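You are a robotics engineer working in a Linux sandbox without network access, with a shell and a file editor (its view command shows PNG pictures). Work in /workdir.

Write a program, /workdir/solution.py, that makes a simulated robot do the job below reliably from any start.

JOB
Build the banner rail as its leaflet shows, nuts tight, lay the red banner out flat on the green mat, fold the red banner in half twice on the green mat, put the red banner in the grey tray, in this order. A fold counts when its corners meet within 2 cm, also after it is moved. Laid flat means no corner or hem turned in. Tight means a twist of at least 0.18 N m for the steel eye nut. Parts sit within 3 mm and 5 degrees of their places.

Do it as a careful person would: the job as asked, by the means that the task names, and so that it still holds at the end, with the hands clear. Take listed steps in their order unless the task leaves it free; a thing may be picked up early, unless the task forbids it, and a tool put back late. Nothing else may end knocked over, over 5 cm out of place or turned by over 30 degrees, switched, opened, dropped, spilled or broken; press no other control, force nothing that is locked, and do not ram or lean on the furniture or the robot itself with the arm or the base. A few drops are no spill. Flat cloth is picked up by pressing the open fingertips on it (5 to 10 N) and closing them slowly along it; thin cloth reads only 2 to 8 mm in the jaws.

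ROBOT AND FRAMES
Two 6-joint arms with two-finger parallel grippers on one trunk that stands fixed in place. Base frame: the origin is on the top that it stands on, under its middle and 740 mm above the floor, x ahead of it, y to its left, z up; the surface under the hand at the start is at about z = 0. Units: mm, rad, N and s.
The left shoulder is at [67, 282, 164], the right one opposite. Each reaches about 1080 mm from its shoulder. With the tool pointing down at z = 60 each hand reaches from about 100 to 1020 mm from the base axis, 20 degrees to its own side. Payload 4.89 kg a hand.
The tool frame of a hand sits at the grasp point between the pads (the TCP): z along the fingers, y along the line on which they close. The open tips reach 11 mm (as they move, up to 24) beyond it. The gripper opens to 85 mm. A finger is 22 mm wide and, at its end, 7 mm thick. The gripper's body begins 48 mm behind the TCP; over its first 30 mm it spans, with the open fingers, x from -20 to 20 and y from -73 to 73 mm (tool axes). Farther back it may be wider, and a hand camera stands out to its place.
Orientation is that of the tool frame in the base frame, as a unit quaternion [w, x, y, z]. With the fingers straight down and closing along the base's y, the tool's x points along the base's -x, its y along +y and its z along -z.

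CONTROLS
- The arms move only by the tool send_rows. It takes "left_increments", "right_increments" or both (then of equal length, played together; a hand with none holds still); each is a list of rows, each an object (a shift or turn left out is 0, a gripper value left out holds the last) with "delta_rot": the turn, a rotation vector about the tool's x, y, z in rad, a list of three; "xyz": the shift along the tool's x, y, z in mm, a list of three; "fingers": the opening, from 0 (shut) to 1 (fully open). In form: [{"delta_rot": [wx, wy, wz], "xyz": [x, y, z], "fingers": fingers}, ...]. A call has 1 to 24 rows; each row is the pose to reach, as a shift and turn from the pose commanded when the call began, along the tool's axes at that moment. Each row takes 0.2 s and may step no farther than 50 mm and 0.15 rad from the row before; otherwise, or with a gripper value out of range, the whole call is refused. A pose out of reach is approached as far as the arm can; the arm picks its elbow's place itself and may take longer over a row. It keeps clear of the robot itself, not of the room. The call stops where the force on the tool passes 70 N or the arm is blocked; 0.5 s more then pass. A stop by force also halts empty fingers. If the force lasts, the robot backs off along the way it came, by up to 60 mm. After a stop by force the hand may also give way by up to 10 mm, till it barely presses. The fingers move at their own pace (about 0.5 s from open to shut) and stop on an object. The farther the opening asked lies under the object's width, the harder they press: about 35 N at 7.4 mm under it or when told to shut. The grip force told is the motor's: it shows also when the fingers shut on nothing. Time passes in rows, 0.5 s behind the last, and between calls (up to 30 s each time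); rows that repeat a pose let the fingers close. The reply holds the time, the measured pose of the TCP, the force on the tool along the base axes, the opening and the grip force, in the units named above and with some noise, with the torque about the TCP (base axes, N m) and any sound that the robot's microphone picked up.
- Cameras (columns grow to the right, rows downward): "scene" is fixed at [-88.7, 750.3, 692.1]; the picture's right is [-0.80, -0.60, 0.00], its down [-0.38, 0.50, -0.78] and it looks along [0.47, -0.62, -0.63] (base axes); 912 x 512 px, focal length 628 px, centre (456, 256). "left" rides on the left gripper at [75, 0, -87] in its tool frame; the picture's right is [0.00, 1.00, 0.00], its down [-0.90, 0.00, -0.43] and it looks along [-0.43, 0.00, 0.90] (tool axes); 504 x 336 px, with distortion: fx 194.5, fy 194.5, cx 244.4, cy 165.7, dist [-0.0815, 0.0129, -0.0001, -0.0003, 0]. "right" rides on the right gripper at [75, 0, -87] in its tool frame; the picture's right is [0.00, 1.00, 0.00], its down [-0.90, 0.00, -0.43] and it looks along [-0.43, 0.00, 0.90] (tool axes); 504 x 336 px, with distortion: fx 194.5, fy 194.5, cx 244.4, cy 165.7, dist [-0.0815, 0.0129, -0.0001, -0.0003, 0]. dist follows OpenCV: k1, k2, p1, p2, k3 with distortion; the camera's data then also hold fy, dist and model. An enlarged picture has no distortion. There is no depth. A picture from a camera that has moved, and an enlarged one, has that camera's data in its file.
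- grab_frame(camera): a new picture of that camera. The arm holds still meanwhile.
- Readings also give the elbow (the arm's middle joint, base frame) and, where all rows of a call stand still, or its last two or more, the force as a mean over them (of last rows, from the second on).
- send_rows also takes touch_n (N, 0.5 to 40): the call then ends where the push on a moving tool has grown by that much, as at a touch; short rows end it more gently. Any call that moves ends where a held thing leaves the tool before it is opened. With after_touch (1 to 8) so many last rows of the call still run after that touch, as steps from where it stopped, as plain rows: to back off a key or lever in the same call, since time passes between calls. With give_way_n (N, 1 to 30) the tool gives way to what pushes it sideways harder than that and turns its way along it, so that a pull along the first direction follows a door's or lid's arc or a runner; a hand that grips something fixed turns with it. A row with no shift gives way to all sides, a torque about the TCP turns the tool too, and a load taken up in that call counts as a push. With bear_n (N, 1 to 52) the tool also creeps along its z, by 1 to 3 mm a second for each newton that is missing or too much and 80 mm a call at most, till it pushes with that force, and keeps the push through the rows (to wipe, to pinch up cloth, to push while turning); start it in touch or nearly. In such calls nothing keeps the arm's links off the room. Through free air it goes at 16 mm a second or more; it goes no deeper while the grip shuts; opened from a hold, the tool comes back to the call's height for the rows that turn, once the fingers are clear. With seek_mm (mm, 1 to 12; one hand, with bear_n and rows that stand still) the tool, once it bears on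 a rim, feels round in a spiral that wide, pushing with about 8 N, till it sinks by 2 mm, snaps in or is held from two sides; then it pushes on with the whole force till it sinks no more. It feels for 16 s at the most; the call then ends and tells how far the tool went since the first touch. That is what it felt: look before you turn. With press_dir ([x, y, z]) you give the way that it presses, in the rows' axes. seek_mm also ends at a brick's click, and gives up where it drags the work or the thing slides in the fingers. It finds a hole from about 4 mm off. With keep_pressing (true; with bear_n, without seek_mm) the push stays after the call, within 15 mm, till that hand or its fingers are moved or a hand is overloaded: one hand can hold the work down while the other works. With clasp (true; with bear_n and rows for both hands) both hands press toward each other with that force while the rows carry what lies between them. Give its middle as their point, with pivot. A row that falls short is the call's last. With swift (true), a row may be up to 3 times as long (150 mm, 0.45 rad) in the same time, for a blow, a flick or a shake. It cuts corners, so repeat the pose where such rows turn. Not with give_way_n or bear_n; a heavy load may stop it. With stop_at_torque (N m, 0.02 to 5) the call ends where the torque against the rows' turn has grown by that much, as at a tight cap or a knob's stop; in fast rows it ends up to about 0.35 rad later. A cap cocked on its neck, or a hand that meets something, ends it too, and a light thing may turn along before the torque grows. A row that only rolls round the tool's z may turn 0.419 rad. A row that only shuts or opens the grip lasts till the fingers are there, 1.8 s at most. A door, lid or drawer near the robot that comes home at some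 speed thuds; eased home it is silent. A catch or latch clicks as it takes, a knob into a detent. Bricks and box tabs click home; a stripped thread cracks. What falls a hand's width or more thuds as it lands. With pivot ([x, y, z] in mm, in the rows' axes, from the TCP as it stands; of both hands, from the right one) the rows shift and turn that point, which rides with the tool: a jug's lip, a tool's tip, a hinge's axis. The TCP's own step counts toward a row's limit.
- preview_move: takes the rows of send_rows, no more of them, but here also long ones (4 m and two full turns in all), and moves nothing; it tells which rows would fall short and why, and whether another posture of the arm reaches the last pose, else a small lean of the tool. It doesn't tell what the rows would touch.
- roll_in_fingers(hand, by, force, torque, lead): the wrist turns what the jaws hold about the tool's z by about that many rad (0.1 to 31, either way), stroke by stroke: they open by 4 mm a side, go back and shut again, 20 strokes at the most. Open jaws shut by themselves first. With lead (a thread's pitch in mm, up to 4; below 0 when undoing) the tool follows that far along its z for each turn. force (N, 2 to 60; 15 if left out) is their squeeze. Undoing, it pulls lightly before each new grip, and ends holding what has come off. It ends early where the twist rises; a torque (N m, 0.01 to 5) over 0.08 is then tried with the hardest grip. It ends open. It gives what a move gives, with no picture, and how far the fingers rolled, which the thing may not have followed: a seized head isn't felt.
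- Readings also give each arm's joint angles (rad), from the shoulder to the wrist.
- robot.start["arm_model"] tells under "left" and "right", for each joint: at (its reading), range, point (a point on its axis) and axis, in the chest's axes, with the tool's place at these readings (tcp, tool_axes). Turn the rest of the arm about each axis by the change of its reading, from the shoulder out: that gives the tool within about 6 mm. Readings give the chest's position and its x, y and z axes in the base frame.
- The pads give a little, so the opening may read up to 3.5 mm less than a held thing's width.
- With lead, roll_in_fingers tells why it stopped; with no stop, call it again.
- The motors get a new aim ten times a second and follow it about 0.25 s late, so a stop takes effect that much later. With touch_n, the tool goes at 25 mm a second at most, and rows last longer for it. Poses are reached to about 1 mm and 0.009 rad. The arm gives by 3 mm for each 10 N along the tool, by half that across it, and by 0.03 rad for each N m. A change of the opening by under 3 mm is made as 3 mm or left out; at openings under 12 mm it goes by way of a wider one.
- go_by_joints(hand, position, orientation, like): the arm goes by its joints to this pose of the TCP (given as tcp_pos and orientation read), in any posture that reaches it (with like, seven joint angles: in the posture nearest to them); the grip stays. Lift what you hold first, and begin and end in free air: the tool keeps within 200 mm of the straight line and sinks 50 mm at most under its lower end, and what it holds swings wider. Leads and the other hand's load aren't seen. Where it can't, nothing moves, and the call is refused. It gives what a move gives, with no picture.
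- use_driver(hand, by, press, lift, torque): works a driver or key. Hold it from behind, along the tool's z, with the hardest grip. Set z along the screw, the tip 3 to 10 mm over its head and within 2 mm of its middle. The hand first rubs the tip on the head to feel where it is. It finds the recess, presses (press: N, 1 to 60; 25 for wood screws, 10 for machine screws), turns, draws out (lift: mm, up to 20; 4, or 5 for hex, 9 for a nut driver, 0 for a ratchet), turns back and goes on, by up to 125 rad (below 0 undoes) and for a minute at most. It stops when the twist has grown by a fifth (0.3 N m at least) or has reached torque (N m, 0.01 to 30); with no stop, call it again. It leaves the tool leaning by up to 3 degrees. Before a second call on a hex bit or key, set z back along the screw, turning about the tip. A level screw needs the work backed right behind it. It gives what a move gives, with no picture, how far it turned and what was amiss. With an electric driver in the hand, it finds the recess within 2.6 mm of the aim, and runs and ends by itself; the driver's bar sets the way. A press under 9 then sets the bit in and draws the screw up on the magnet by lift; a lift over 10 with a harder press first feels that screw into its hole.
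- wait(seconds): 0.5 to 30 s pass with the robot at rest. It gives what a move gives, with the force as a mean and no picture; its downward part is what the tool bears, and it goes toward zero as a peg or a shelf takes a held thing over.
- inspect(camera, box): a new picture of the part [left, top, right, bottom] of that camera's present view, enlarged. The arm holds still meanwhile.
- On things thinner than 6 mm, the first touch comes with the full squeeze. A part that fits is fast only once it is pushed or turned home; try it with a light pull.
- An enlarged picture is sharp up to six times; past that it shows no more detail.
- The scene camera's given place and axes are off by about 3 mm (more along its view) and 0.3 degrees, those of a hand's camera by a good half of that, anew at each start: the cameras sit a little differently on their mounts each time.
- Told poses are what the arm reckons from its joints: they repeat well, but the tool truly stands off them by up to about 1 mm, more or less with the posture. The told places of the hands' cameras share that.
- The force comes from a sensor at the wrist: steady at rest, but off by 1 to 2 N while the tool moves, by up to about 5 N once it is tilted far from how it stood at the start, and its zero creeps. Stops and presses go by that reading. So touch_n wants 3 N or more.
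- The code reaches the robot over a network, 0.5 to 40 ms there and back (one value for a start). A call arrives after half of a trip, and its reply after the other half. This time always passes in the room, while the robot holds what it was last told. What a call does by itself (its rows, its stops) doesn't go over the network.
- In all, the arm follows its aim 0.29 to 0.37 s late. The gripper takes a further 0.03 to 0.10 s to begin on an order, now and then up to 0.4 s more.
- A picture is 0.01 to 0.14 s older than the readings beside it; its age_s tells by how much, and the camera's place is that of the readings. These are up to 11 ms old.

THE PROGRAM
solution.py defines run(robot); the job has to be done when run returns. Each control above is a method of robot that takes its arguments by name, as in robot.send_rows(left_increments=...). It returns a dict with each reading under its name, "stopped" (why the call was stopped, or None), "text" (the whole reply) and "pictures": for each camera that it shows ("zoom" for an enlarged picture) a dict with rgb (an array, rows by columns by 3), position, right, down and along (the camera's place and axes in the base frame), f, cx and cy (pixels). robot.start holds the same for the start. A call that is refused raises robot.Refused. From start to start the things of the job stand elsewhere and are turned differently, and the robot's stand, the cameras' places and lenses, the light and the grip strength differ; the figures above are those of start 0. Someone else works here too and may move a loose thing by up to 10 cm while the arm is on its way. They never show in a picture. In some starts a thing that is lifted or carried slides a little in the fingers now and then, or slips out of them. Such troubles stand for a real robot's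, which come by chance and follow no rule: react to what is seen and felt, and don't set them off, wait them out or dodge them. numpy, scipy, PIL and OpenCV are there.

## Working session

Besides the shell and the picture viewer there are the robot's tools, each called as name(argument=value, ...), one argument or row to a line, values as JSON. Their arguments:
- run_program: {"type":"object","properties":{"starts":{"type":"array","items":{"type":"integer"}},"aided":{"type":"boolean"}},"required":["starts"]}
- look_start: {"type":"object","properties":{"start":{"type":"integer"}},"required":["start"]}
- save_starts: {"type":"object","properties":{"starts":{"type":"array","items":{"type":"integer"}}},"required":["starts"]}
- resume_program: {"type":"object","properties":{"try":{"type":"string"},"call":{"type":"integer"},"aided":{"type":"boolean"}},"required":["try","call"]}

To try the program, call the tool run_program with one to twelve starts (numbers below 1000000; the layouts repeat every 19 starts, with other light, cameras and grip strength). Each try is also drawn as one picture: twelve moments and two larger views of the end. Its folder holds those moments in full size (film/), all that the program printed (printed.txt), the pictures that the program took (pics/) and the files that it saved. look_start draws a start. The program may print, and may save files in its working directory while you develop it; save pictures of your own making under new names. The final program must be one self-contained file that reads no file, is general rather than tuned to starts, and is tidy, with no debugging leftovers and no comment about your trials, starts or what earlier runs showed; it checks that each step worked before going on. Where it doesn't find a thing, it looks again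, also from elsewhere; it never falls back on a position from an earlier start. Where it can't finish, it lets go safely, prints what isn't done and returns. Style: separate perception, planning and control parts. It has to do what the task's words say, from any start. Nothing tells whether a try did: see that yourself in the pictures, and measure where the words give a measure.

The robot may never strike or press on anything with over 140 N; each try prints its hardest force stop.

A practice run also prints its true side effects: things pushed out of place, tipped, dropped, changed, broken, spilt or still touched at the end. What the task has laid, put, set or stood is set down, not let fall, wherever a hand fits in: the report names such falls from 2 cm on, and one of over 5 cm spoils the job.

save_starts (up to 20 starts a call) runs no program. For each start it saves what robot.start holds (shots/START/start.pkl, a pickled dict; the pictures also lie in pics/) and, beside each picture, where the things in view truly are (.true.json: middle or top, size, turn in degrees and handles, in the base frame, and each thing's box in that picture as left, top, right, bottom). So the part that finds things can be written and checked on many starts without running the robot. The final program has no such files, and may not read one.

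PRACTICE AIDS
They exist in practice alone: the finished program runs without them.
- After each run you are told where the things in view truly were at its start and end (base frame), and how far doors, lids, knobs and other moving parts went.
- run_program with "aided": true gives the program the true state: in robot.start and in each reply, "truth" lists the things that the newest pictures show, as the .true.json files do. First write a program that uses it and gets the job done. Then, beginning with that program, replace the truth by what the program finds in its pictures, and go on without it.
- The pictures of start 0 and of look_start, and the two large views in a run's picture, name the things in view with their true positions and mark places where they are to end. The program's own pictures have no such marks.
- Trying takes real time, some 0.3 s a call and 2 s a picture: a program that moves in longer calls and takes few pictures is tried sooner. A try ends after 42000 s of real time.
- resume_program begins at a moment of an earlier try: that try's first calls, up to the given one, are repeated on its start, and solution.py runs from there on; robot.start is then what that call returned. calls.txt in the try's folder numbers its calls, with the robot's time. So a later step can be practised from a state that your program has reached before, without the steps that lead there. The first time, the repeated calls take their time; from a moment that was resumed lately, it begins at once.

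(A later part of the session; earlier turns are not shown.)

```bash
cd /workdir && ls && wc -l src/*.py dev/*.py
```

```text
dev
pics
runs
shots
solution.py
src
start0
view
   117 src/10_geometry.py
   227 src/20_vision.py
    93 src/22_shapes.py
   115 src/24_find.py
    92 src/40_grasps.py
   118 src/50_arms.py
    78 src/52_eyes.py
   399 src/60_rail.py
    53 dev/base0.py
    35 dev/devlib.py
    34 dev/e2.py
   118 dev/e3.py
    26 dev/e4.py
    50 dev/e5.py
    76 dev/e6.py
    14 dev/e7.py
    17 dev/e8.py
    34 dev/e9.py
    65 dev/hooks.py
    31 dev/lib.py
    17 dev/pk.py
     9 dev/r1.py
    15 dev/sheet.py
    18 dev/t1.py
    22 dev/t2.py
    11 dev/t3.py
    10 dev/t4.py
    14 dev/t5.py
     6 dev/t6.py
  1914 total
```

```bash
cd /workdir && cat src/10_geometry.py src/40_grasps.py src/50_arms.py
```

```text
import math

import cv2
import numpy as np
from scipy import ndimage, optimize
from scipy.spatial.transform import Rotation

# ======================================================================================
# Geometry
# ======================================================================================

UP = np.array([0.0, 0.0, 1.0])
TOOL_DOWN = np.diag([-1.0, 1.0, -1.0])
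HANDS = ("left", "right")


class Failed(Exception):
    """A step could not be completed."""


def vec(*values):
    return np.array(values, float)


def unit(v):
    v = np.asarray(v, float)
    return v / max(np.linalg.norm(v), 1e-9)


def norm(v):
    return float(np.linalg.norm(v))


def at_height(p, z):
    return vec(p[0], p[1], z)


def heading(v):
    return math.atan2(v[1], v[0])


def direction(angle):
    return vec(math.cos(angle), math.sin(angle))


def across(v):
    return vec(-v[1], v[0])


def wrap(angle, period=2 * math.pi):
    return (angle + period / 2) % period - period / 2


def turn(rotvec):
    return Rotation.from_rotvec(rotvec).as_matrix()


def rotvec_of(matrix):
    return Rotation.from_matrix(matrix).as_rotvec()


def tool(yaw=0.0, pitch=0.0):
    """Tool axes, fingers down. The camera faces along yaw; pitch > 0 leans the hand that way."""
    return turn([0, 0, yaw]) @ turn([0, pitch, 0]) @ TOOL_DOWN


def other(hand):
    return "right" if hand == "left" else "left"



# The arms: base axes, the side on which the wrist is set off, and link lengths.
ARM_BASE = {"left": vec(60, 420), "right": vec(60, -420)}
WRIST_SIDE = {"left": -1.0, "right": 1.0}
WRIST_OFFSET, WRIST_TO_TCP = 133.0, 242.0


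def finger_reach(opening):
    """How far the fingertips stand beyond the TCP."""
    return 24.0 - 13.0 * (opening / 85.0) ** 2.5


def arm_heading(hand, position, axes=TOOL_DOWN):
    """The direction in which the arm's plane points when its hand has this pose."""
    wrist = (position - WRIST_TO_TCP * axes[:, 2])[:2] - ARM_BASE[hand]
    return heading(wrist) - WRIST_SIDE[hand] * math.asin(min(1.0, WRIST_OFFSET / norm(wrist)))


def split_yaw(axes):
    """Returns yaw and lean (a rotation vector) with axes = Rz(yaw) turn(lean) TOOL_DOWN."""
    _, _, z, w = Rotation.from_matrix(axes @ TOOL_DOWN).as_quat()
    yaw = wrap(2 * math.atan2(z, w))
    return yaw, rotvec_of(turn([0, 0, -yaw]) @ axes @ TOOL_DOWN)


def wrist_roll(hand, position, axes):
    return wrap(split_yaw(axes)[0] - arm_heading(hand, position, axes))


def swing_path(hand, start, end, count=12):
    """Poses between two poses that circle the arm's base and keep the wrist within its range."""
    ends = []
    for p, r in (start, end):
        offset = p[:2] - ARM_BASE[hand]
        bearing = wrap(heading(offset) + WRIST_SIDE[hand] * 0.6) - WRIST_SIDE[hand] * 0.6
        facing = bearing + wrap(arm_heading(hand, p, r) - bearing)
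        ends.append(np.r_[bearing, norm(offset), p[2], facing + wrist_roll(hand, p, r), split_yaw(r)[1]])
    poses = []
    for k in range(1, count + 1):
        v = ends[0] + (ends[1] - ends[0]) * k / count
        poses.append((at_height(ARM_BASE[hand] + v[1] * direction(v[0]), v[2]),
                      turn([0, 0, v[3]]) @ turn(v[4:]) @ TOOL_DOWN))
    return poses


def leveled(axes):
    return tool(split_yaw(axes)[0])

# ======================================================================================
# Planning: grasps for the rigid parts
# ======================================================================================

# The width of each part where it is held, and the opening with which the fingers come down on it.
GRIP_WIDTHS = {"strip": (28.0, 42.0), "flat spacer": (18.0, 30.0), "tipped spacer": (18.0, 30.0),
               "lying nut": (22.0, 31.0), "standing nut": (6.0, 24.0)}
PART_RADII = {"flat spacer": 9.0, "tipped spacer": 11.0, "lying nut": 22.0, "standing nut": 15.0}
TIP_CLEARANCE = 2.0
HAND_CORNERS = np.array([(x, s * y, z) for s in (-1, 1) for x, y, z in (
    (20, 73, -48), (-20, 73, -48), (100, 25, -70), (45, 45, -110), (-45, 45, -110))], float)


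def fingertip_corners(opening):
    return np.array([(x, s * (opening / 2 + y), finger_reach(opening))
                     for s in (-1, 1) for x in (-11, 0, 11) for y in (0, 7)], float)


def leaflet_clearance(leaflet, position, axes, opening):
    """How far the hand stays from the leaflet's slope."""
    if leaflet is None:
        return 100.0
    points = position + np.vstack([HAND_CORNERS, fingertip_corners(opening)]) @ axes.T
    along, side = leaflet.local(points).T
    over = (points[:, 2] - LEAFLET_SLOPE * (LEAFLET_DEPTH / 2 - side)) / math.hypot(1, LEAFLET_SLOPE)
    return float(np.maximum(over, np.abs(along) - leaflet.size[0] / 2).min())


def leaned(axes, towards, angle):
    return turn(at_height(across(direction(towards)), 0) * angle) @ axes


def reach_margin(hand, position, axes):
    """How far a pose lies within the ring round the arm's base in which the wrist can be."""
    radius = norm((position - WRIST_TO_TCP * axes[:, 2])[:2] - ARM_BASE[hand])
    return min(radius - 268.0, 903.0 - radius)


class Grasp:
    """A way to take a part: yaw is the hand's heading before it leans by lean toward the heading towards."""

    def __init__(self, part, hand, yaw, towards=0.0, lean=0.0):
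        self.hand, self.yaw, self.towards, self.lean = hand, yaw, towards, lean
        self.width, self.opening = GRIP_WIDTHS[part.kind]
        self.axes = leaned(tool(yaw), towards, lean)
        xy, height = {"lying nut": (part.xy - 16.5 * direction(part.angle), 12.0),
                      "standing nut": (part.xy, EYE_HEIGHT)}.get(part.kind, (part.xy, 7.0))
        corners = np.vstack([fingertip_corners(self.opening), fingertip_corners(self.width)]) @ self.axes.T
        lowest = part.floor + (17.0 if part.kind == "standing nut" else TIP_CLEARANCE)
        aim = at_height(xy, part.floor + height)
        self.position = aim + self.axes[:, 2] * (lowest - corners[:, 2].min() - aim[2]) / self.axes[2, 2]
        self.hover = self.position - 55 * self.axes[:, 2]

    def renewed(self, earlier, part):
        """The same grasp for a new sighting of the part."""
        turned = 0.0 if part.kind == "flat spacer" else wrap(part.angle - earlier.angle, math.pi)
        return Grasp(part, self.hand, self.yaw + turned, self.towards + turned, self.lean)

    def is_plain(self):
        return self.hand == "right" and self.lean == 0


def grasp_options(part, scene):
    """Grasps of a part that look reachable and free, the best first."""
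    options = []
    for hand in HANDS:
        if part.kind == "flat spacer":
            yaws = heading(part.xy - ARM_BASE["left"]) + np.arange(12) * math.pi / 6
        else:
            yaws = (part.angle, part.angle + math.pi)
        for yaw in yaws:
            ways = [yaw, yaw + math.pi]
            if part.kind == "lying nut":
                ways += [heading(part.xy - ARM_BASE["left"]), heading(ARM_BASE[hand] - part.xy)]
            leans = [(towards, lean) for towards in ways for lean in (0.2, 0.35, 0.5)
                     if lean < 0.4 or abs(math.sin(towards - yaw)) < 0.7]
            if part.kind == "tipped spacer":
                leans = [(yaw, 0.45), (yaw + math.pi, 0.45)]
            for towards, lean in leans if part.kind == "tipped spacer" else [(0.0, 0.0)] + leans:
                grasp = Grasp(part, hand, yaw, towards, lean)
                roll = abs(wrist_roll(hand, grasp.position, grasp.axes))
                if (reach_margin(hand, grasp.position, grasp.axes) < 0 or roll > 2.9
                        or leaflet_clearance(scene.leaflet, grasp.position, grasp.axes, grasp.opening) < 6):
                    continue
                tips = grasp.position + fingertip_corners(grasp.opening) @ grasp.axes.T
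                tight = max(0.0, 8.0 - scene.room_at(tips, part))
                body = grasp.position + HAND_CORNERS @ grasp.axes.T
                crowded = max(0.0, 130.0 - np.linalg.norm(body[:, :2] - ARM_BASE[other(hand)], axis=1).min())
                cost = 4 * lean + (lean > 0) + 2.6 * (hand == "left") + 0.1 * roll + 0.2 * tight + 0.01 * crowded
                options.append((cost, grasp))
    return [grasp for _, grasp in sorted(options, key=lambda option: option[0])]

# ======================================================================================
# Control: the two arms
# ======================================================================================

class Arms:
    """Moves the hands to poses in the base frame and keeps the newest readings."""

    ROWS = 24

    def __init__(self, robot):
        self.robot = robot
        self.state = robot.start

    def call(self, control, **arguments):
        reply = getattr(self.robot, control)(**arguments)
        if "left_tcp_pos" in reply:
            self.state = reply
        return reply

    def position(self, hand):
        return np.array(self.state[hand + "_tcp_pos"], float)

    def axes(self, hand):
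        w, x, y, z = self.state[hand + "_orientation"]
        return Rotation.from_quat([x, y, z, w]).as_matrix()

    def width(self, hand):
        return float(self.state[hand + "_width"])

    def force(self, hand):
        return np.array(self.state.get(hand + "_mean force", self.state[hand + "_ft_force"]), float)

    def joints(self, hand):
        return np.array(self.state[hand + "_joint angles"], float)

    def play(self, tracks, **options):
        """Runs equally long lists of (position, axes, opening or None), one pose a row."""
        length = len(next(iter(tracks.values())))
        base = {hand: (self.position(hand), self.axes(hand)) for hand in tracks}
        for first in range(0, length, self.ROWS):
            increments = {}
            for hand, poses in tracks.items():
                p0, r0 = base[hand]
                rows = []
                for p, r, opening in poses[first:first + self.ROWS]:
                    row = {"xyz": (r0.T @ (p - p0)).tolist(), "delta_rot": rotvec_of(r0.T @ r).tolist()}
                    if opening is not None:
                        row["fingers"] = float(np.clip(opening / 85.0, 0, 1))
                    rows.append(row)
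                    base[hand] = (p, r)
                increments[hand + "_increments"] = rows
            reply = self.call("send_rows", **increments, **options)
            if reply["stopped"]:
                break
        return reply

    def follow(self, stages, step=48.0, swing=0.145, **options):
        """Passes through stages, each {hand: (position, axes, opening)}; None keeps a value."""
        hands = [hand for hand in HANDS if any(hand in stage for stage in stages)]
        now = {hand: (self.position(hand), self.axes(hand)) for hand in hands}
        tracks = {hand: [] for hand in hands}
        for stage in stages:
            legs = {}
            for hand in hands:
                p0, r0 = now[hand]
                p, r, opening = (tuple(stage.get(hand, ())) + (None,) * 3)[:3]
                now[hand] = (p0 if p is None else np.asarray(p, float), r0 if r is None else r)
                legs[hand] = (p0, r0, now[hand][0] - p0, rotvec_of(r0.T @ now[hand][1]), opening)
            pace = stage.get("step", step)
            count = max([stage.get("rows", 1)] + [
                math.ceil(max(norm(leg[2]) / pace, norm(leg[3]) / swing) - 1e-6) for leg in legs.values()])
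            for hand, (p0, r0, shift, rotation, opening) in legs.items():
                tracks[hand] += [(p0 + shift * k / count, r0 @ turn(rotation * k / count), opening)
                                 for k in range(1, count + 1)]
        if max([step] + [stage.get("step", 0) for stage in stages]) > 50 or swing > 0.15:
            options["swift"] = True
        return self.play(tracks, **options)

    def move(self, hand, position=None, axes=None, opening=None, **options):
        return self.follow([{hand: (position, axes, opening)}], **options)

    def shift(self, hand, offset, opening=None, **options):
        return self.move(hand, self.position(hand) + offset, None, opening, **options)

    def settle(self, hand, position, axes):
        """Goes to a pose nearby and trims the error that is left."""
        for _ in range(3):
            self.move(hand, position, axes, step=12)
            if norm((self.position(hand) - position)[:2]) < 0.35:
                return

    def travel(self, goals, clearance=0.0, step=90.0, swing=0.3, opening=None):
        """Takes hands to {hand: (position, axes)} in arcs, no lower than clearance on the way."""
        routes = {}
        for hand, (p1, r1) in goals.items():
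            p0, r0 = self.position(hand), self.axes(hand)
            start, end = at_height(p0, max(p0[2], clearance)), at_height(p1, max(p1[2], clearance))
            routes[hand] = [(p0, r0), (start, r0)] + swing_path(hand, (start, r0), (end, r1)) + [(p1, r1)]
        costs = {hand: np.cumsum([0.0] + [
            max(norm(b[0] - a[0]) / step, norm(rotvec_of(a[1].T @ b[1])) / swing, 1e-4)
            for a, b in zip(route, route[1:])]) for hand, route in routes.items()}
        count = math.ceil(max(cost[-1] for cost in costs.values()) + 0.8)
        shares = np.cumsum([0.6] + [1.0] * (count - 2) + [0.6])[:count]
        tracks = {}
        for hand, route in routes.items():
            marks = np.interp(shares / shares[-1] * costs[hand][-1], costs[hand], np.arange(len(route)))
            tracks[hand] = []
            for mark in marks:
                k = min(int(mark), len(route) - 2)
                (p0, r0), (p1, r1), part = route[k], route[k + 1], mark - k
                tracks[hand].append((p0 + (p1 - p0) * part, r0 @ turn(rotvec_of(r0.T @ r1) * part), opening))
        return self.play(tracks, **({"swift": True} if step > 48 or swing > 0.145 else {}))

    def can_follow(self, hand, poses):
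        p0, r0 = self.position(hand), self.axes(hand)
        rows = [{"xyz": (r0.T @ (p - p0)).tolist(), "delta_rot": rotvec_of(r0.T @ r).tolist()} for p, r in poses]
        return self.call("preview_move", **{hand + "_increments": rows})["text"].startswith("every row")
```

```bash
cd /workdir && cat src/52_eyes.py src/60_rail.py
```

```text
# ======================================================================================
# Control: looking round
# ======================================================================================

class Eyes:
    """Takes pictures with the hand cameras."""

    def __init__(self, arms):
        self.arms = arms
        self.mount = {hand: np.zeros(6) for hand in HANDS}
        self.sample = {hand: (self.whole(hand), arms.position(hand), arms.axes(hand)) for hand in HANDS}

    def whole(self, hand):
        return View(self.arms.call("grab_frame", camera=hand)["pictures"][hand], self.mount[hand])

    def pixels_of(self, hand, points):
        """Where points lie in the hand camera's present view."""
        view, position, axes = self.sample[hand]
        return view.project((points - self.arms.position(hand)) @ self.arms.axes(hand) @ axes.T + position)

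    def enlarge(self, hand, points):
        pixels = self.pixels_of(hand, np.array(points, float))
        size = np.array(self.sample[hand][0].rgb.shape[1::-1])
        low = np.clip(pixels.min(0), 0, size - 40)
        high = np.clip(pixels.max(0), low + 30, size)
        picture = self.arms.call("inspect", camera=hand, box=[*low.tolist(), *high.tolist()])["pictures"]["zoom"]
        return View(picture, self.mount[hand])

    def area(self, hand, centre, half, z=0.0):
        return self.enlarge(hand, [at_height(centre + half * vec(i, j), z) for i in (-1, 1) for j in (-1, 1)])

    def spot(self, hand, point, radius):
        return self.enlarge(hand, circle(point, UP, radius, radius / 2)[:, :3])


class Scene:
    """What has been seen on the table."""

    def __init__(self):
        self.mat = self.rail = self.strip = self.leaflet = self.overview = None
        self.parts = []

    def floor_at(self, xy):
        return MAT_TOP if self.mat.outside(xy) < 0 else 0.0

    def covered(self):
        """The ground that the rail in its cradle and the loose strip take up."""
        boxes = [Box(self.rail.xy, self.rail.angle, RAIL_SIZE + (16, 16))] if self.rail else []
        return boxes + ([Box(self.strip.xy, self.strip.angle, STRIP_SIZE)] if self.strip else [])

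    def room_at(self, points, wanted):
        """How far the points are from all things but the wanted one."""
        gaps = [box.outside(points).min() for box in self.covered() if norm(box.xy - wanted.xy) > 10]
        gaps += [np.linalg.norm(points[:, :2] - part.xy, axis=1).min() - PART_RADII[part.kind]
                 for part in self.parts if norm(part.xy - wanted.xy) > 15]
        return min(gaps, default=100.0)

    def forget(self, xy):
        self.parts = [part for part in self.parts if norm(part.xy - xy) > 22]

    def note(self, part):
        self.forget(part.xy)
        self.parts.append(part)

    def free_spot(self, size):
        """A bare box on the mat, as near to the rail as can be; its long side lies across the mat."""
        plan = Plan(self.overview, self.mat.xy, MAT_SIZE / 2, MAT_TOP, 3.0, self.mat.angle)
        taken = plan.xy[morph(plan.colours()[0] > 0.2, cv2.MORPH_OPEN, 1)]
        taken = np.vstack([taken.reshape(-1, 2)] + [part.xy for part in self.parts])
        spots = []
        for along in np.arange(-220, 221, 20):
            for side in (0, 40, -40, 80, -80) if size[0] < 150 else (0,):
                box = Box(self.mat.point(along, side), self.mat.angle - math.pi / 2, size)
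                room = min([30.0, *box.outside(taken)])
                reach = min(reach_margin(hand, at_height(box.xy, 30), TOOL_DOWN) for hand in HANDS)
                spots.append((norm(box.xy - self.rail.xy) - 20 * room - 5 * min(reach, 40), box))
        return min(spots, key=lambda spot: spot[0])[1]

# ======================================================================================
# Control: building the rail
# ======================================================================================

LEFT_PARK = (at_height(ARM_BASE["left"] + 480 * direction(2.25), 350), tool(2.25))
RIGHT_STANDBY = (vec(380, -330, 300), tool(0))
OVERVIEW = (vec(345, 0, 440), tool(0))
# Poses from which the table is searched, each with the areas (middle, half size) enlarged from there.
SEARCHES = (
    ((vec(450, 170, 360), tool(0)), ((380, 350, 105, 210), (560, 350, 105, 210), (430, -30, 160, 200))),
    ((vec(230, 170, 360), tool(math.pi, -0.15)), ((210, 350, 105, 210), (30, 300, 105, 200), (140, -30, 160, 200))),
    ((vec(330, 260, 300), tool(math.pi / 2, -0.15)), ((160, 400, 180, 130), (480, 400, 180, 130), (330, 200, 250, 100))),
    ((vec(400, -300, 360), tool(0)), ((380, -300, 170, 250), (380, -600, 170, 150))),
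)
TIGHT_TORQUE = 0.32


class Bench:
    """Finds, takes and sets down the parts of the kit, and keeps the idle arm out of the way."""

    def __init__(self, arms, eyes, scene):
        self.arms, self.eyes, self.scene = arms, eyes, scene

    def clear_for(self, hand):
        idle = other(hand)
        pose = LEFT_PARK if idle == "left" else RIGHT_STANDBY
        if norm(self.arms.position(idle) - pose[0]) > 30:
            self.arms.travel({idle: pose}, 300)

    def reach(self, hand, position, axes, clearance=140.0, **options):
        """Travels to a pose, over the leaflet if the hand comes from afar."""
        if norm(self.arms.position(hand)[:2] - position[:2]) > 550:
            clearance = max(clearance, min(300.0, self.arms.position(hand)[2]))
        return self.arms.travel({hand: (position, axes)}, clearance, **options)

    def overview(self):
        for shift in (vec(0, 0, 0), vec(40, -120, 30), vec(-40, 60, 30)):
            self.arms.travel({"left": LEFT_PARK, "right": (OVERVIEW[0] + shift, OVERVIEW[1])}, 340)
            self.scene.overview = self.eyes.whole("right")
            self.scene.mat = find_mat([self.scene.overview])
            if self.scene.mat:
                self.scene.leaflet = find_leaflet(self.scene.overview, self.scene.mat)
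                return
        raise Failed("the green mat was not found")

    def search(self, enough, strip_is_loose=False):
        """Looks over the table, pose by pose, until enough() holds."""
        scene, views = self.scene, []
        self.clear_for("right")
        scene.parts = []
        for pose, areas in SEARCHES:
            self.arms.travel({"right": pose}, 280)
            new = [(self.eyes.area("right", vec(x, y), vec(dx, dy)), vec(x, y), vec(dx, dy)) for x, y, dx, dy in areas]
            views += [view for view, _, _ in new]
            scene.rail = find_bar(views, RAIL_TOP, RAIL_SIZE, True) if strip_is_loose else scene.rail
            if strip_is_loose:
                strip = find_bar(views, STRIP_THICKNESS, STRIP_SIZE, False)
                scene.strip = strip and Sighting(strip.xy, strip.angle, 1.0, "strip", scene.floor_at(strip.xy))
            covered = [Box(box.xy, box.angle, box.size + 14) for box in scene.covered()]
            for view, centre, half in new:
                for xy in find_specks(view, centre, half + 25, covered):
                    if all(norm(xy - part.xy) > 25 for part in scene.parts):
                        part = fit_part(self.eyes.spot("right", at_height(xy, 10), 40), xy, scene.floor_at(xy), 12)
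                        if part:
                            scene.note(part)
            if len(views) > 3 * strip_is_loose and enough():
                return True
        return False

    def calibrate(self):
        """Measures how the right camera sits on its hand, by turning it over the mat's grid."""
        for _ in range(2):
            spot, pictures = at_height(self.scene.free_spot((60, 60)).xy, MAT_TOP), []
            for roll, height, aside in ((-2.3, 80, 0), (-0.75, 45, 0), (0.8, 80, 0), (2.35, 45, 0), (2.35, 170, 60)):
                yaw = arm_heading("right", spot) + roll
                self.reach("right", spot + at_height(direction(yaw) * aside, height), tool(yaw), 0 if pictures else 200)
                pictures.append(self.eyes.spot("right", spot, 30).picture)
            mount, disagreement = calibrate_mount(pictures, spot)
            if disagreement < 0.8:
                self.eyes.mount["right"] = mount
                return
            self.overview()

    def look_down(self, point, shape, angles=(0.0,), reach=9.0, radius=24.0, blur=0.6):
        """Fits a shape from close above, with the right hand; from further up where that is out of reach."""
        yaw = heading(point[:2] - ARM_BASE["right"])
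        for yaw, pitch in ((0.0, 0.0), (yaw, -0.3), (yaw, -0.6)):
            axes = tool(yaw, pitch)
            position = point + at_height(direction(yaw) * 20, 0) - 75 * axes[:, 2]
            if reach_margin("right", position, axes) > 5 and norm(position[:2] - ARM_BASE["left"]) > 190:
                break
        self.reach("right", position, axes, 120)
        return fit_outline(self.eyes.spot("right", point, radius + reach), shape, point[:2], reach, angles, blur)

    def choose_grasp(self, part):
        for grasp in grasp_options(part, self.scene)[:40]:
            self.clear_for(grasp.hand)
            start = (at_height(self.arms.position(grasp.hand), 250), self.arms.axes(grasp.hand))
            route = swing_path(grasp.hand, start, (at_height(grasp.hover, 250), grasp.axes), 8)
            if self.arms.can_follow(grasp.hand, route + [(grasp.hover, grasp.axes), (grasp.position, grasp.axes)]):
                return grasp
        raise Failed(f"no hand reaches the {part.kind}")

    def check_from_hover(self, grasp, part):
        """The part as seen from above the grasp, or None where it is no longer there."""
        view = self.eyes.spot(grasp.hand, at_height(part.xy, part.floor + 10), 38)
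        if part.kind == "strip":
            seen = fit_outline(view, strip_sides(part.floor), part.xy, 6, part.angle + vec(-0.03, 0, 0.03))
            aside = abs((seen.xy - part.xy) @ across(direction(part.angle)))
            return part if seen.score > 0.3 and aside < (1.5 if grasp.is_plain() else 6) else None
        self.scene.forget(part.xy)
        seen = fit_part(view, part.xy, part.floor, 7, [part.kind], part.angle)
        if seen is None or seen.score < 0.38:
            seen = fit_part(view, part.xy, part.floor, 16)
        if seen:
            self.scene.note(seen)
        return seen

    def take(self, part):
        """Grips and lifts a part. Returns its sighting and the grasp, or None where it was missed."""
        for _ in range(3):
            grasp = self.choose_grasp(part)
            self.reach(grasp.hand, grasp.hover, grasp.axes, opening=grasp.opening)
            seen = self.check_from_hover(grasp, part)
            if seen is None:
                return None
            same = seen.kind == part.kind and norm(seen.xy - part.xy) < 10 and (
                part.kind == "flat spacer" or abs(math.sin(seen.angle - part.angle)) < 0.35)
            if same:
                return self.grip(grasp.renewed(part, seen), seen)
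            part = seen
        return None

    def grip(self, grasp, part):
        arms, hand = self.arms, grasp.hand
        near = grasp.position - 22 * grasp.axes[:, 2]
        arms.move(hand, near, grasp.axes, step=30)
        arms.move(hand, grasp.position, grasp.axes, step=12, touch_n=8)
        if norm(arms.position(hand) - grasp.position) > 3:
            arms.move(hand, grasp.hover)
            return None
        arms.move(hand, opening=0)
        grasp.position, grasp.axes = arms.position(hand), arms.axes(hand)
        if not self.holds(grasp):
            arms.move(hand, opening=grasp.opening + 6)
            arms.move(hand, grasp.hover)
            return None
        self.scene.forget(part.xy)
        arms.shift(hand, 30 * UP, step=30)
        return (part, grasp) if self.holds(grasp) else None

    def holds(self, grasp):
        return -3.6 < self.arms.width(grasp.hand) - grasp.width < 1.5

    def lower(self, hand, position, touch_n=5.0):
        """Goes straight down to a touch, a little past the position at most; returns how far above it ended."""
        self.arms.move(hand, position - 3 * UP, touch_n=touch_n)
        return self.arms.position(hand)[2] - position[2]

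    def let_go(self, hand, opening):
        self.arms.move(hand, opening=opening)
        self.arms.shift(hand, -50 * self.arms.axes(hand)[:, 2])

    def set_aside(self, part, grasp, carry=95.0):
        """Puts a held part on a bare spot of the mat, turned so that the right hand takes it easily."""
        arms, hand = self.arms, grasp.hand
        spot = self.scene.free_spot(STRIP_SIZE + 20 if part.kind == "strip" else (70, 70))
        turned = 0.0 if part.kind == "flat spacer" else wrap(spot.angle - part.angle, math.pi)
        turns = [turned, turned + math.pi] if part.kind != "flat spacer" else np.arange(0, 6, math.pi / 3)
        poses = []
        for turned in turns:
            spin = turn(UP * turned)
            axes = spin @ (leaned(grasp.axes, grasp.towards, -0.9) if part.kind == "tipped spacer" else grasp.axes)
            offset = axes @ grasp.axes.T @ (grasp.position - at_height(part.xy, part.floor + 7))
            position = at_height(spot.xy, MAT_TOP + 7) + offset
            cramped = max(0.0, 30 - reach_margin(hand, position, axes))
            poses.append((abs(wrist_roll(hand, position, axes)) + cramped, turned, position, axes))
        _, turned, position, axes = min(poses, key=lambda pose: pose[0])
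        self.reach(hand, position + 14 * UP, axes, carry, step=60)
        if self.holds(grasp):
            self.lower(hand, position, 4.0)
            kind = "flat spacer" if part.kind == "tipped spacer" else part.kind
            placed = Sighting(spot.xy, part.angle + turned, 1.0, kind, MAT_TOP)
            if kind == "strip":
                self.scene.strip = placed
            else:
                self.scene.note(placed)
        self.let_go(hand, grasp.opening + 6)

    def stand_up(self, part, grasp):
        """Hands a lying nut to the left hand, which holds it by its eye and stands it on the mat."""
        arms = self.arms
        foot, axis = lying_nut_frame(part.xy - 11 * direction(part.angle), part.angle, part.floor)
        eye_in_hand = grasp.axes.T @ (foot + EYE_HEIGHT * axis - grasp.position) * (1, 0, 1)
        axis_in_hand = unit(grasp.axes.T @ axis * (1, 0, 1))
        spot = self.scene.free_spot((70, 70)).xy
        meeting = at_height(spot, 150)
        giving = tool(math.pi / 2, -0.93) if axis_in_hand[0] < 0 else tool(-math.pi / 2, 0.93)
        axis = giving @ axis_in_hand
        taking = np.c_[-1 * vec(1, 0, 0), np.cross(axis, vec(1, 0, 0)), -axis]
        self.reach("right", meeting - giving @ eye_in_hand, giving, 160, step=70)
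        if not self.holds(grasp):
            return
        arms.travel({"left": (meeting + 75 * axis, taking)}, 300, opening=26)
        eye = arms.position("right") + arms.axes("right") @ eye_in_hand
        arms.move("left", eye + 16 * axis, taking, step=25)
        arms.move("left", opening=0)
        if not 3.0 < arms.width("left") < 9.0:
            arms.move("left", opening=30)
            arms.shift("left", 70 * axis)
            self.clear_for("right")
            self.set_aside(part, grasp, 160)
            return
        self.let_go("right", 40)
        back = (at_height(spot + vec(0, -260), 220), tool(math.pi / 2, -0.3) if axis_in_hand[0] < 0 else tool(-math.pi / 2, 0.3))
        standing = at_height(spot, MAT_TOP + EYE_HEIGHT + 16)
        arms.move("right", *back, step=70, swing=0.2)
        arms.move("left", standing + 12 * UP, tool(0))
        if arms.width("left") > 3.0:
            self.lower("left", standing - 4 * UP, 4.0)
            self.scene.note(Sighting(spot, 0.0, 1.0, "standing nut", MAT_TOP))
        self.let_go("left", 26)


class RailBuilder:
    """Puts the strip, the spacers and the eye nuts on the rail's studs, as the leaflet shows."""

    def __init__(self, arms, eyes, scene, bench):
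        self.arms, self.eyes, self.scene, self.bench = arms, eyes, scene, bench
        self.studs = []

    def build(self):
        self.find_kit()
        self.bench.calibrate()
        self.repeat(self.fit_strip, "the strip is not on the rail")
        for index in range(2):
            self.repeat(lambda: self.fit_spacer(index), "a spacer is not on its stud")
        for index in range(2):
            self.repeat(lambda: self.fit_nut(index), "an eye nut is not tight")

    @staticmethod
    def repeat(step, complaint):
        if not any(step() for _ in range(8)):
            raise Failed(complaint)

    def find_kit(self):
        if not self.bench.search(lambda: self.scene.rail and self.scene.strip, strip_is_loose=True):
            raise Failed("the rail and its strip were not both found")

    def measure_studs(self):
        rail = self.scene.rail
        seen = [self.bench.look_down(at_height(rail.point(s * STUD_OFFSET), STUD_TOP - 10), stud(RAIL_TOP), radius=14)
                for s in (-1, 1)]
        span = seen[1].xy - seen[0].xy
        if min(s.score for s in seen) < 0.25 or abs(norm(span) - 2 * STUD_OFFSET) > 2:
            return False
        self.studs = [s.xy for s in seen]
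        self.scene.rail = Box(np.mean(self.studs, 0), heading(span), RAIL_SIZE)
        return True

    def measure_strip(self):
        strip, holes = self.scene.strip, []
        for angle in (strip.angle, strip.angle + math.pi):
            hole = at_height(strip.xy + STUD_OFFSET * direction(angle), strip.floor + STRIP_THICKNESS)
            holes.append(self.bench.look_down(hole, strip_end(strip.floor), angle + vec(-0.04, 0, 0.04), radius=34))
        span = holes[0].xy - holes[1].xy
        if min(hole.score for hole in holes) < 0.25 or abs(norm(span) - 2 * STUD_OFFSET) > 2.5:
            return False
        self.scene.strip = Sighting((holes[0].xy + holes[1].xy) / 2, heading(span), 1.0, "strip", strip.floor)
        return True

    def fit_strip(self):
        bench, scene = self.bench, self.scene
        plain = bench.choose_grasp(scene.strip).is_plain()
        taken = (not plain or self.measure_studs() and self.measure_strip()) and bench.take(scene.strip)
        if not taken:
            self.find_kit()
            return False
        strip, grasp = taken
        if plain and grasp.is_plain():
            spin = turn(UP * wrap(scene.rail.angle - strip.angle, math.pi))
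            if self.thread_on(strip, grasp, scene.rail.xy, RAIL_TOP, spin):
                bench.let_go("right", grasp.opening)
                scene.strip = None
                return True
        if bench.holds(grasp):
            bench.set_aside(strip, grasp)
        else:
            self.find_kit()
        return False

    def thread_on(self, part, grasp, xy, seat, spin, carry=95.0):
        """Lowers a held part over the studs until its underside is at the height of the seat."""
        arms, bench = self.arms, self.bench
        offset = grasp.axes.T @ (at_height(part.xy, part.floor) - grasp.position) * (1, 0, 1)
        axes = spin @ grasp.axes
        seated = at_height(xy, seat) - axes @ offset
        above = seated + (STUD_TOP + 3 - seat) * UP
        bench.reach("right", above + 8 * UP, axes, carry, step=60)
        arms.settle("right", above, axes)
        if not bench.holds(grasp):
            return False
        if bench.lower("right", seated) > 1.3 and bench.holds(grasp):
            arms.call("send_rows", right_increments=[{}] * 3, bear_n=8, seek_mm=3)
        if bench.holds(grasp) and abs(arms.position("right")[2] - seated[2]) < 1.5:
            return True
        arms.move("right", at_height(arms.position("right"), above[2] + 10), step=15)
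        return False

    def fetch(self, kind, lying):
        """Gets a part of this kind into the right hand, upright; returns it with the grasp, or None."""
        bench, scene = self.bench, self.scene

        def wanted():
            return [part for part in scene.parts if part.kind in (kind, lying)]

        for _ in range(5):
            if not wanted() and not bench.search(wanted):
                raise Failed(f"no {kind.split()[1]} was found")
            part = min(wanted(), key=lambda part: norm(part.xy - scene.mat.xy) - 1000 * (part.kind == kind))
            taken = bench.take(part)
            if not taken:
                continue
            part, grasp = taken
            if part.kind == kind and grasp.is_plain():
                return taken
            if part.kind == lying == "lying nut" and grasp.is_plain():
                bench.stand_up(part, grasp)
            else:
                bench.set_aside(part, grasp, 140.0)
        return None

    def fit_spacer(self, index):
        bench, seat = self.bench, RAIL_TOP + STRIP_THICKNESS
        seen = bench.look_down(at_height(self.studs[index], STUD_TOP - 8), stud(seat), reach=5, radius=14)
        if seen.score > 0.25:
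            self.studs[index] = seen.xy
        taken = self.fetch("flat spacer", "tipped spacer")
        if not taken:
            return False
        part, grasp = taken
        spin = turn(UP * (0.0 - grasp.yaw))
        if self.thread_on(part, grasp, self.studs[index], seat, spin):
            bench.let_go("right", grasp.opening)
            point = at_height(self.studs[index], seat + SPACER_HEIGHT)
            seen = fit_outline(self.eyes.spot("right", point, 25), flat_spacer(seat), point[:2], 8)
            return seen.score > 0.4 and norm(seen.xy - point[:2]) < 2
        if bench.holds(grasp):
            bench.set_aside(part, grasp)
        return False

    def fit_nut(self, index):
        bench, seat = self.bench, RAIL_TOP + STRIP_THICKNESS
        taken = self.fetch("standing nut", "lying nut")
        if not taken:
            return False
        part, grasp = taken
        xy = self.studs[index]
        spin = turn(UP * (arm_heading("right", at_height(xy, 90)) + 2.85 - grasp.yaw))
        if self.thread_on(part, grasp, xy, STUD_TOP - 2.2, spin, 140.0):
            return self.screw_down(xy)
        if bench.holds(grasp):
            bench.set_aside(part, grasp, 140.0)
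        return False

    def screw_down(self, xy):
        """Starts the thread under a light push, then turns the nut half a turn at a time until it is tight."""
        arms = self.arms
        height, turned = arms.position("right")[2], 5.7
        arms.call("send_rows", right_increments=[{}] * 2, bear_n=6)
        arms.call("send_rows", right_increments=[{"delta_rot": [0, 0, 0.38 * k]} for k in range(1, 16)], bear_n=6)
        arms.call("send_rows", right_increments=[{"xyz": [0, 0, -1.5]}])
        tight = False
        for _ in range(20):
            back = leveled(arms.axes("right")) @ turn(UP * -math.pi)
            arms.follow([{"right": (None, None, 40)}] + [
                {"right": (at_height(xy, height - turned / 6.283), back @ turn(UP * math.pi * k / 2))} for k in (1, 0)]
                + [{"right": (None, None, 0)}], swing=0.42)
            if not 3 < arms.width("right") < 9:
                break
            rest, start = arms.state["right_ft_torque"][2], arms.joints("right")[-1]
            rows = [{"delta_rot": [0, 0, math.pi * k / 8], "xyz": [0, 0, k / 16]} for k in range(1, 9)]
            snug = arms.call("send_rows", right_increments=rows, stop_at_torque=0.12)["stopped"]
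            while snug and arms.joints("right")[-1] < 2.95:
                twist = arms.state["right_ft_torque"][2] - rest
                count = min(24, int((3.0 - arms.joints("right")[-1]) / 0.03))
                tight = twist > TIGHT_TORQUE - 0.04
                if tight:
                    break
                rows = [{"delta_rot": [0, 0, 0.03 * k]} for k in range(1, count + 1)]
                if arms.call("send_rows", right_increments=rows, stop_at_torque=TIGHT_TORQUE - twist)["stopped"]:
                    tight = True
                    break
            turned += arms.joints("right")[-1] - start
            if tight:
                break
        self.bench.let_go("right", 40)
        return tight
```

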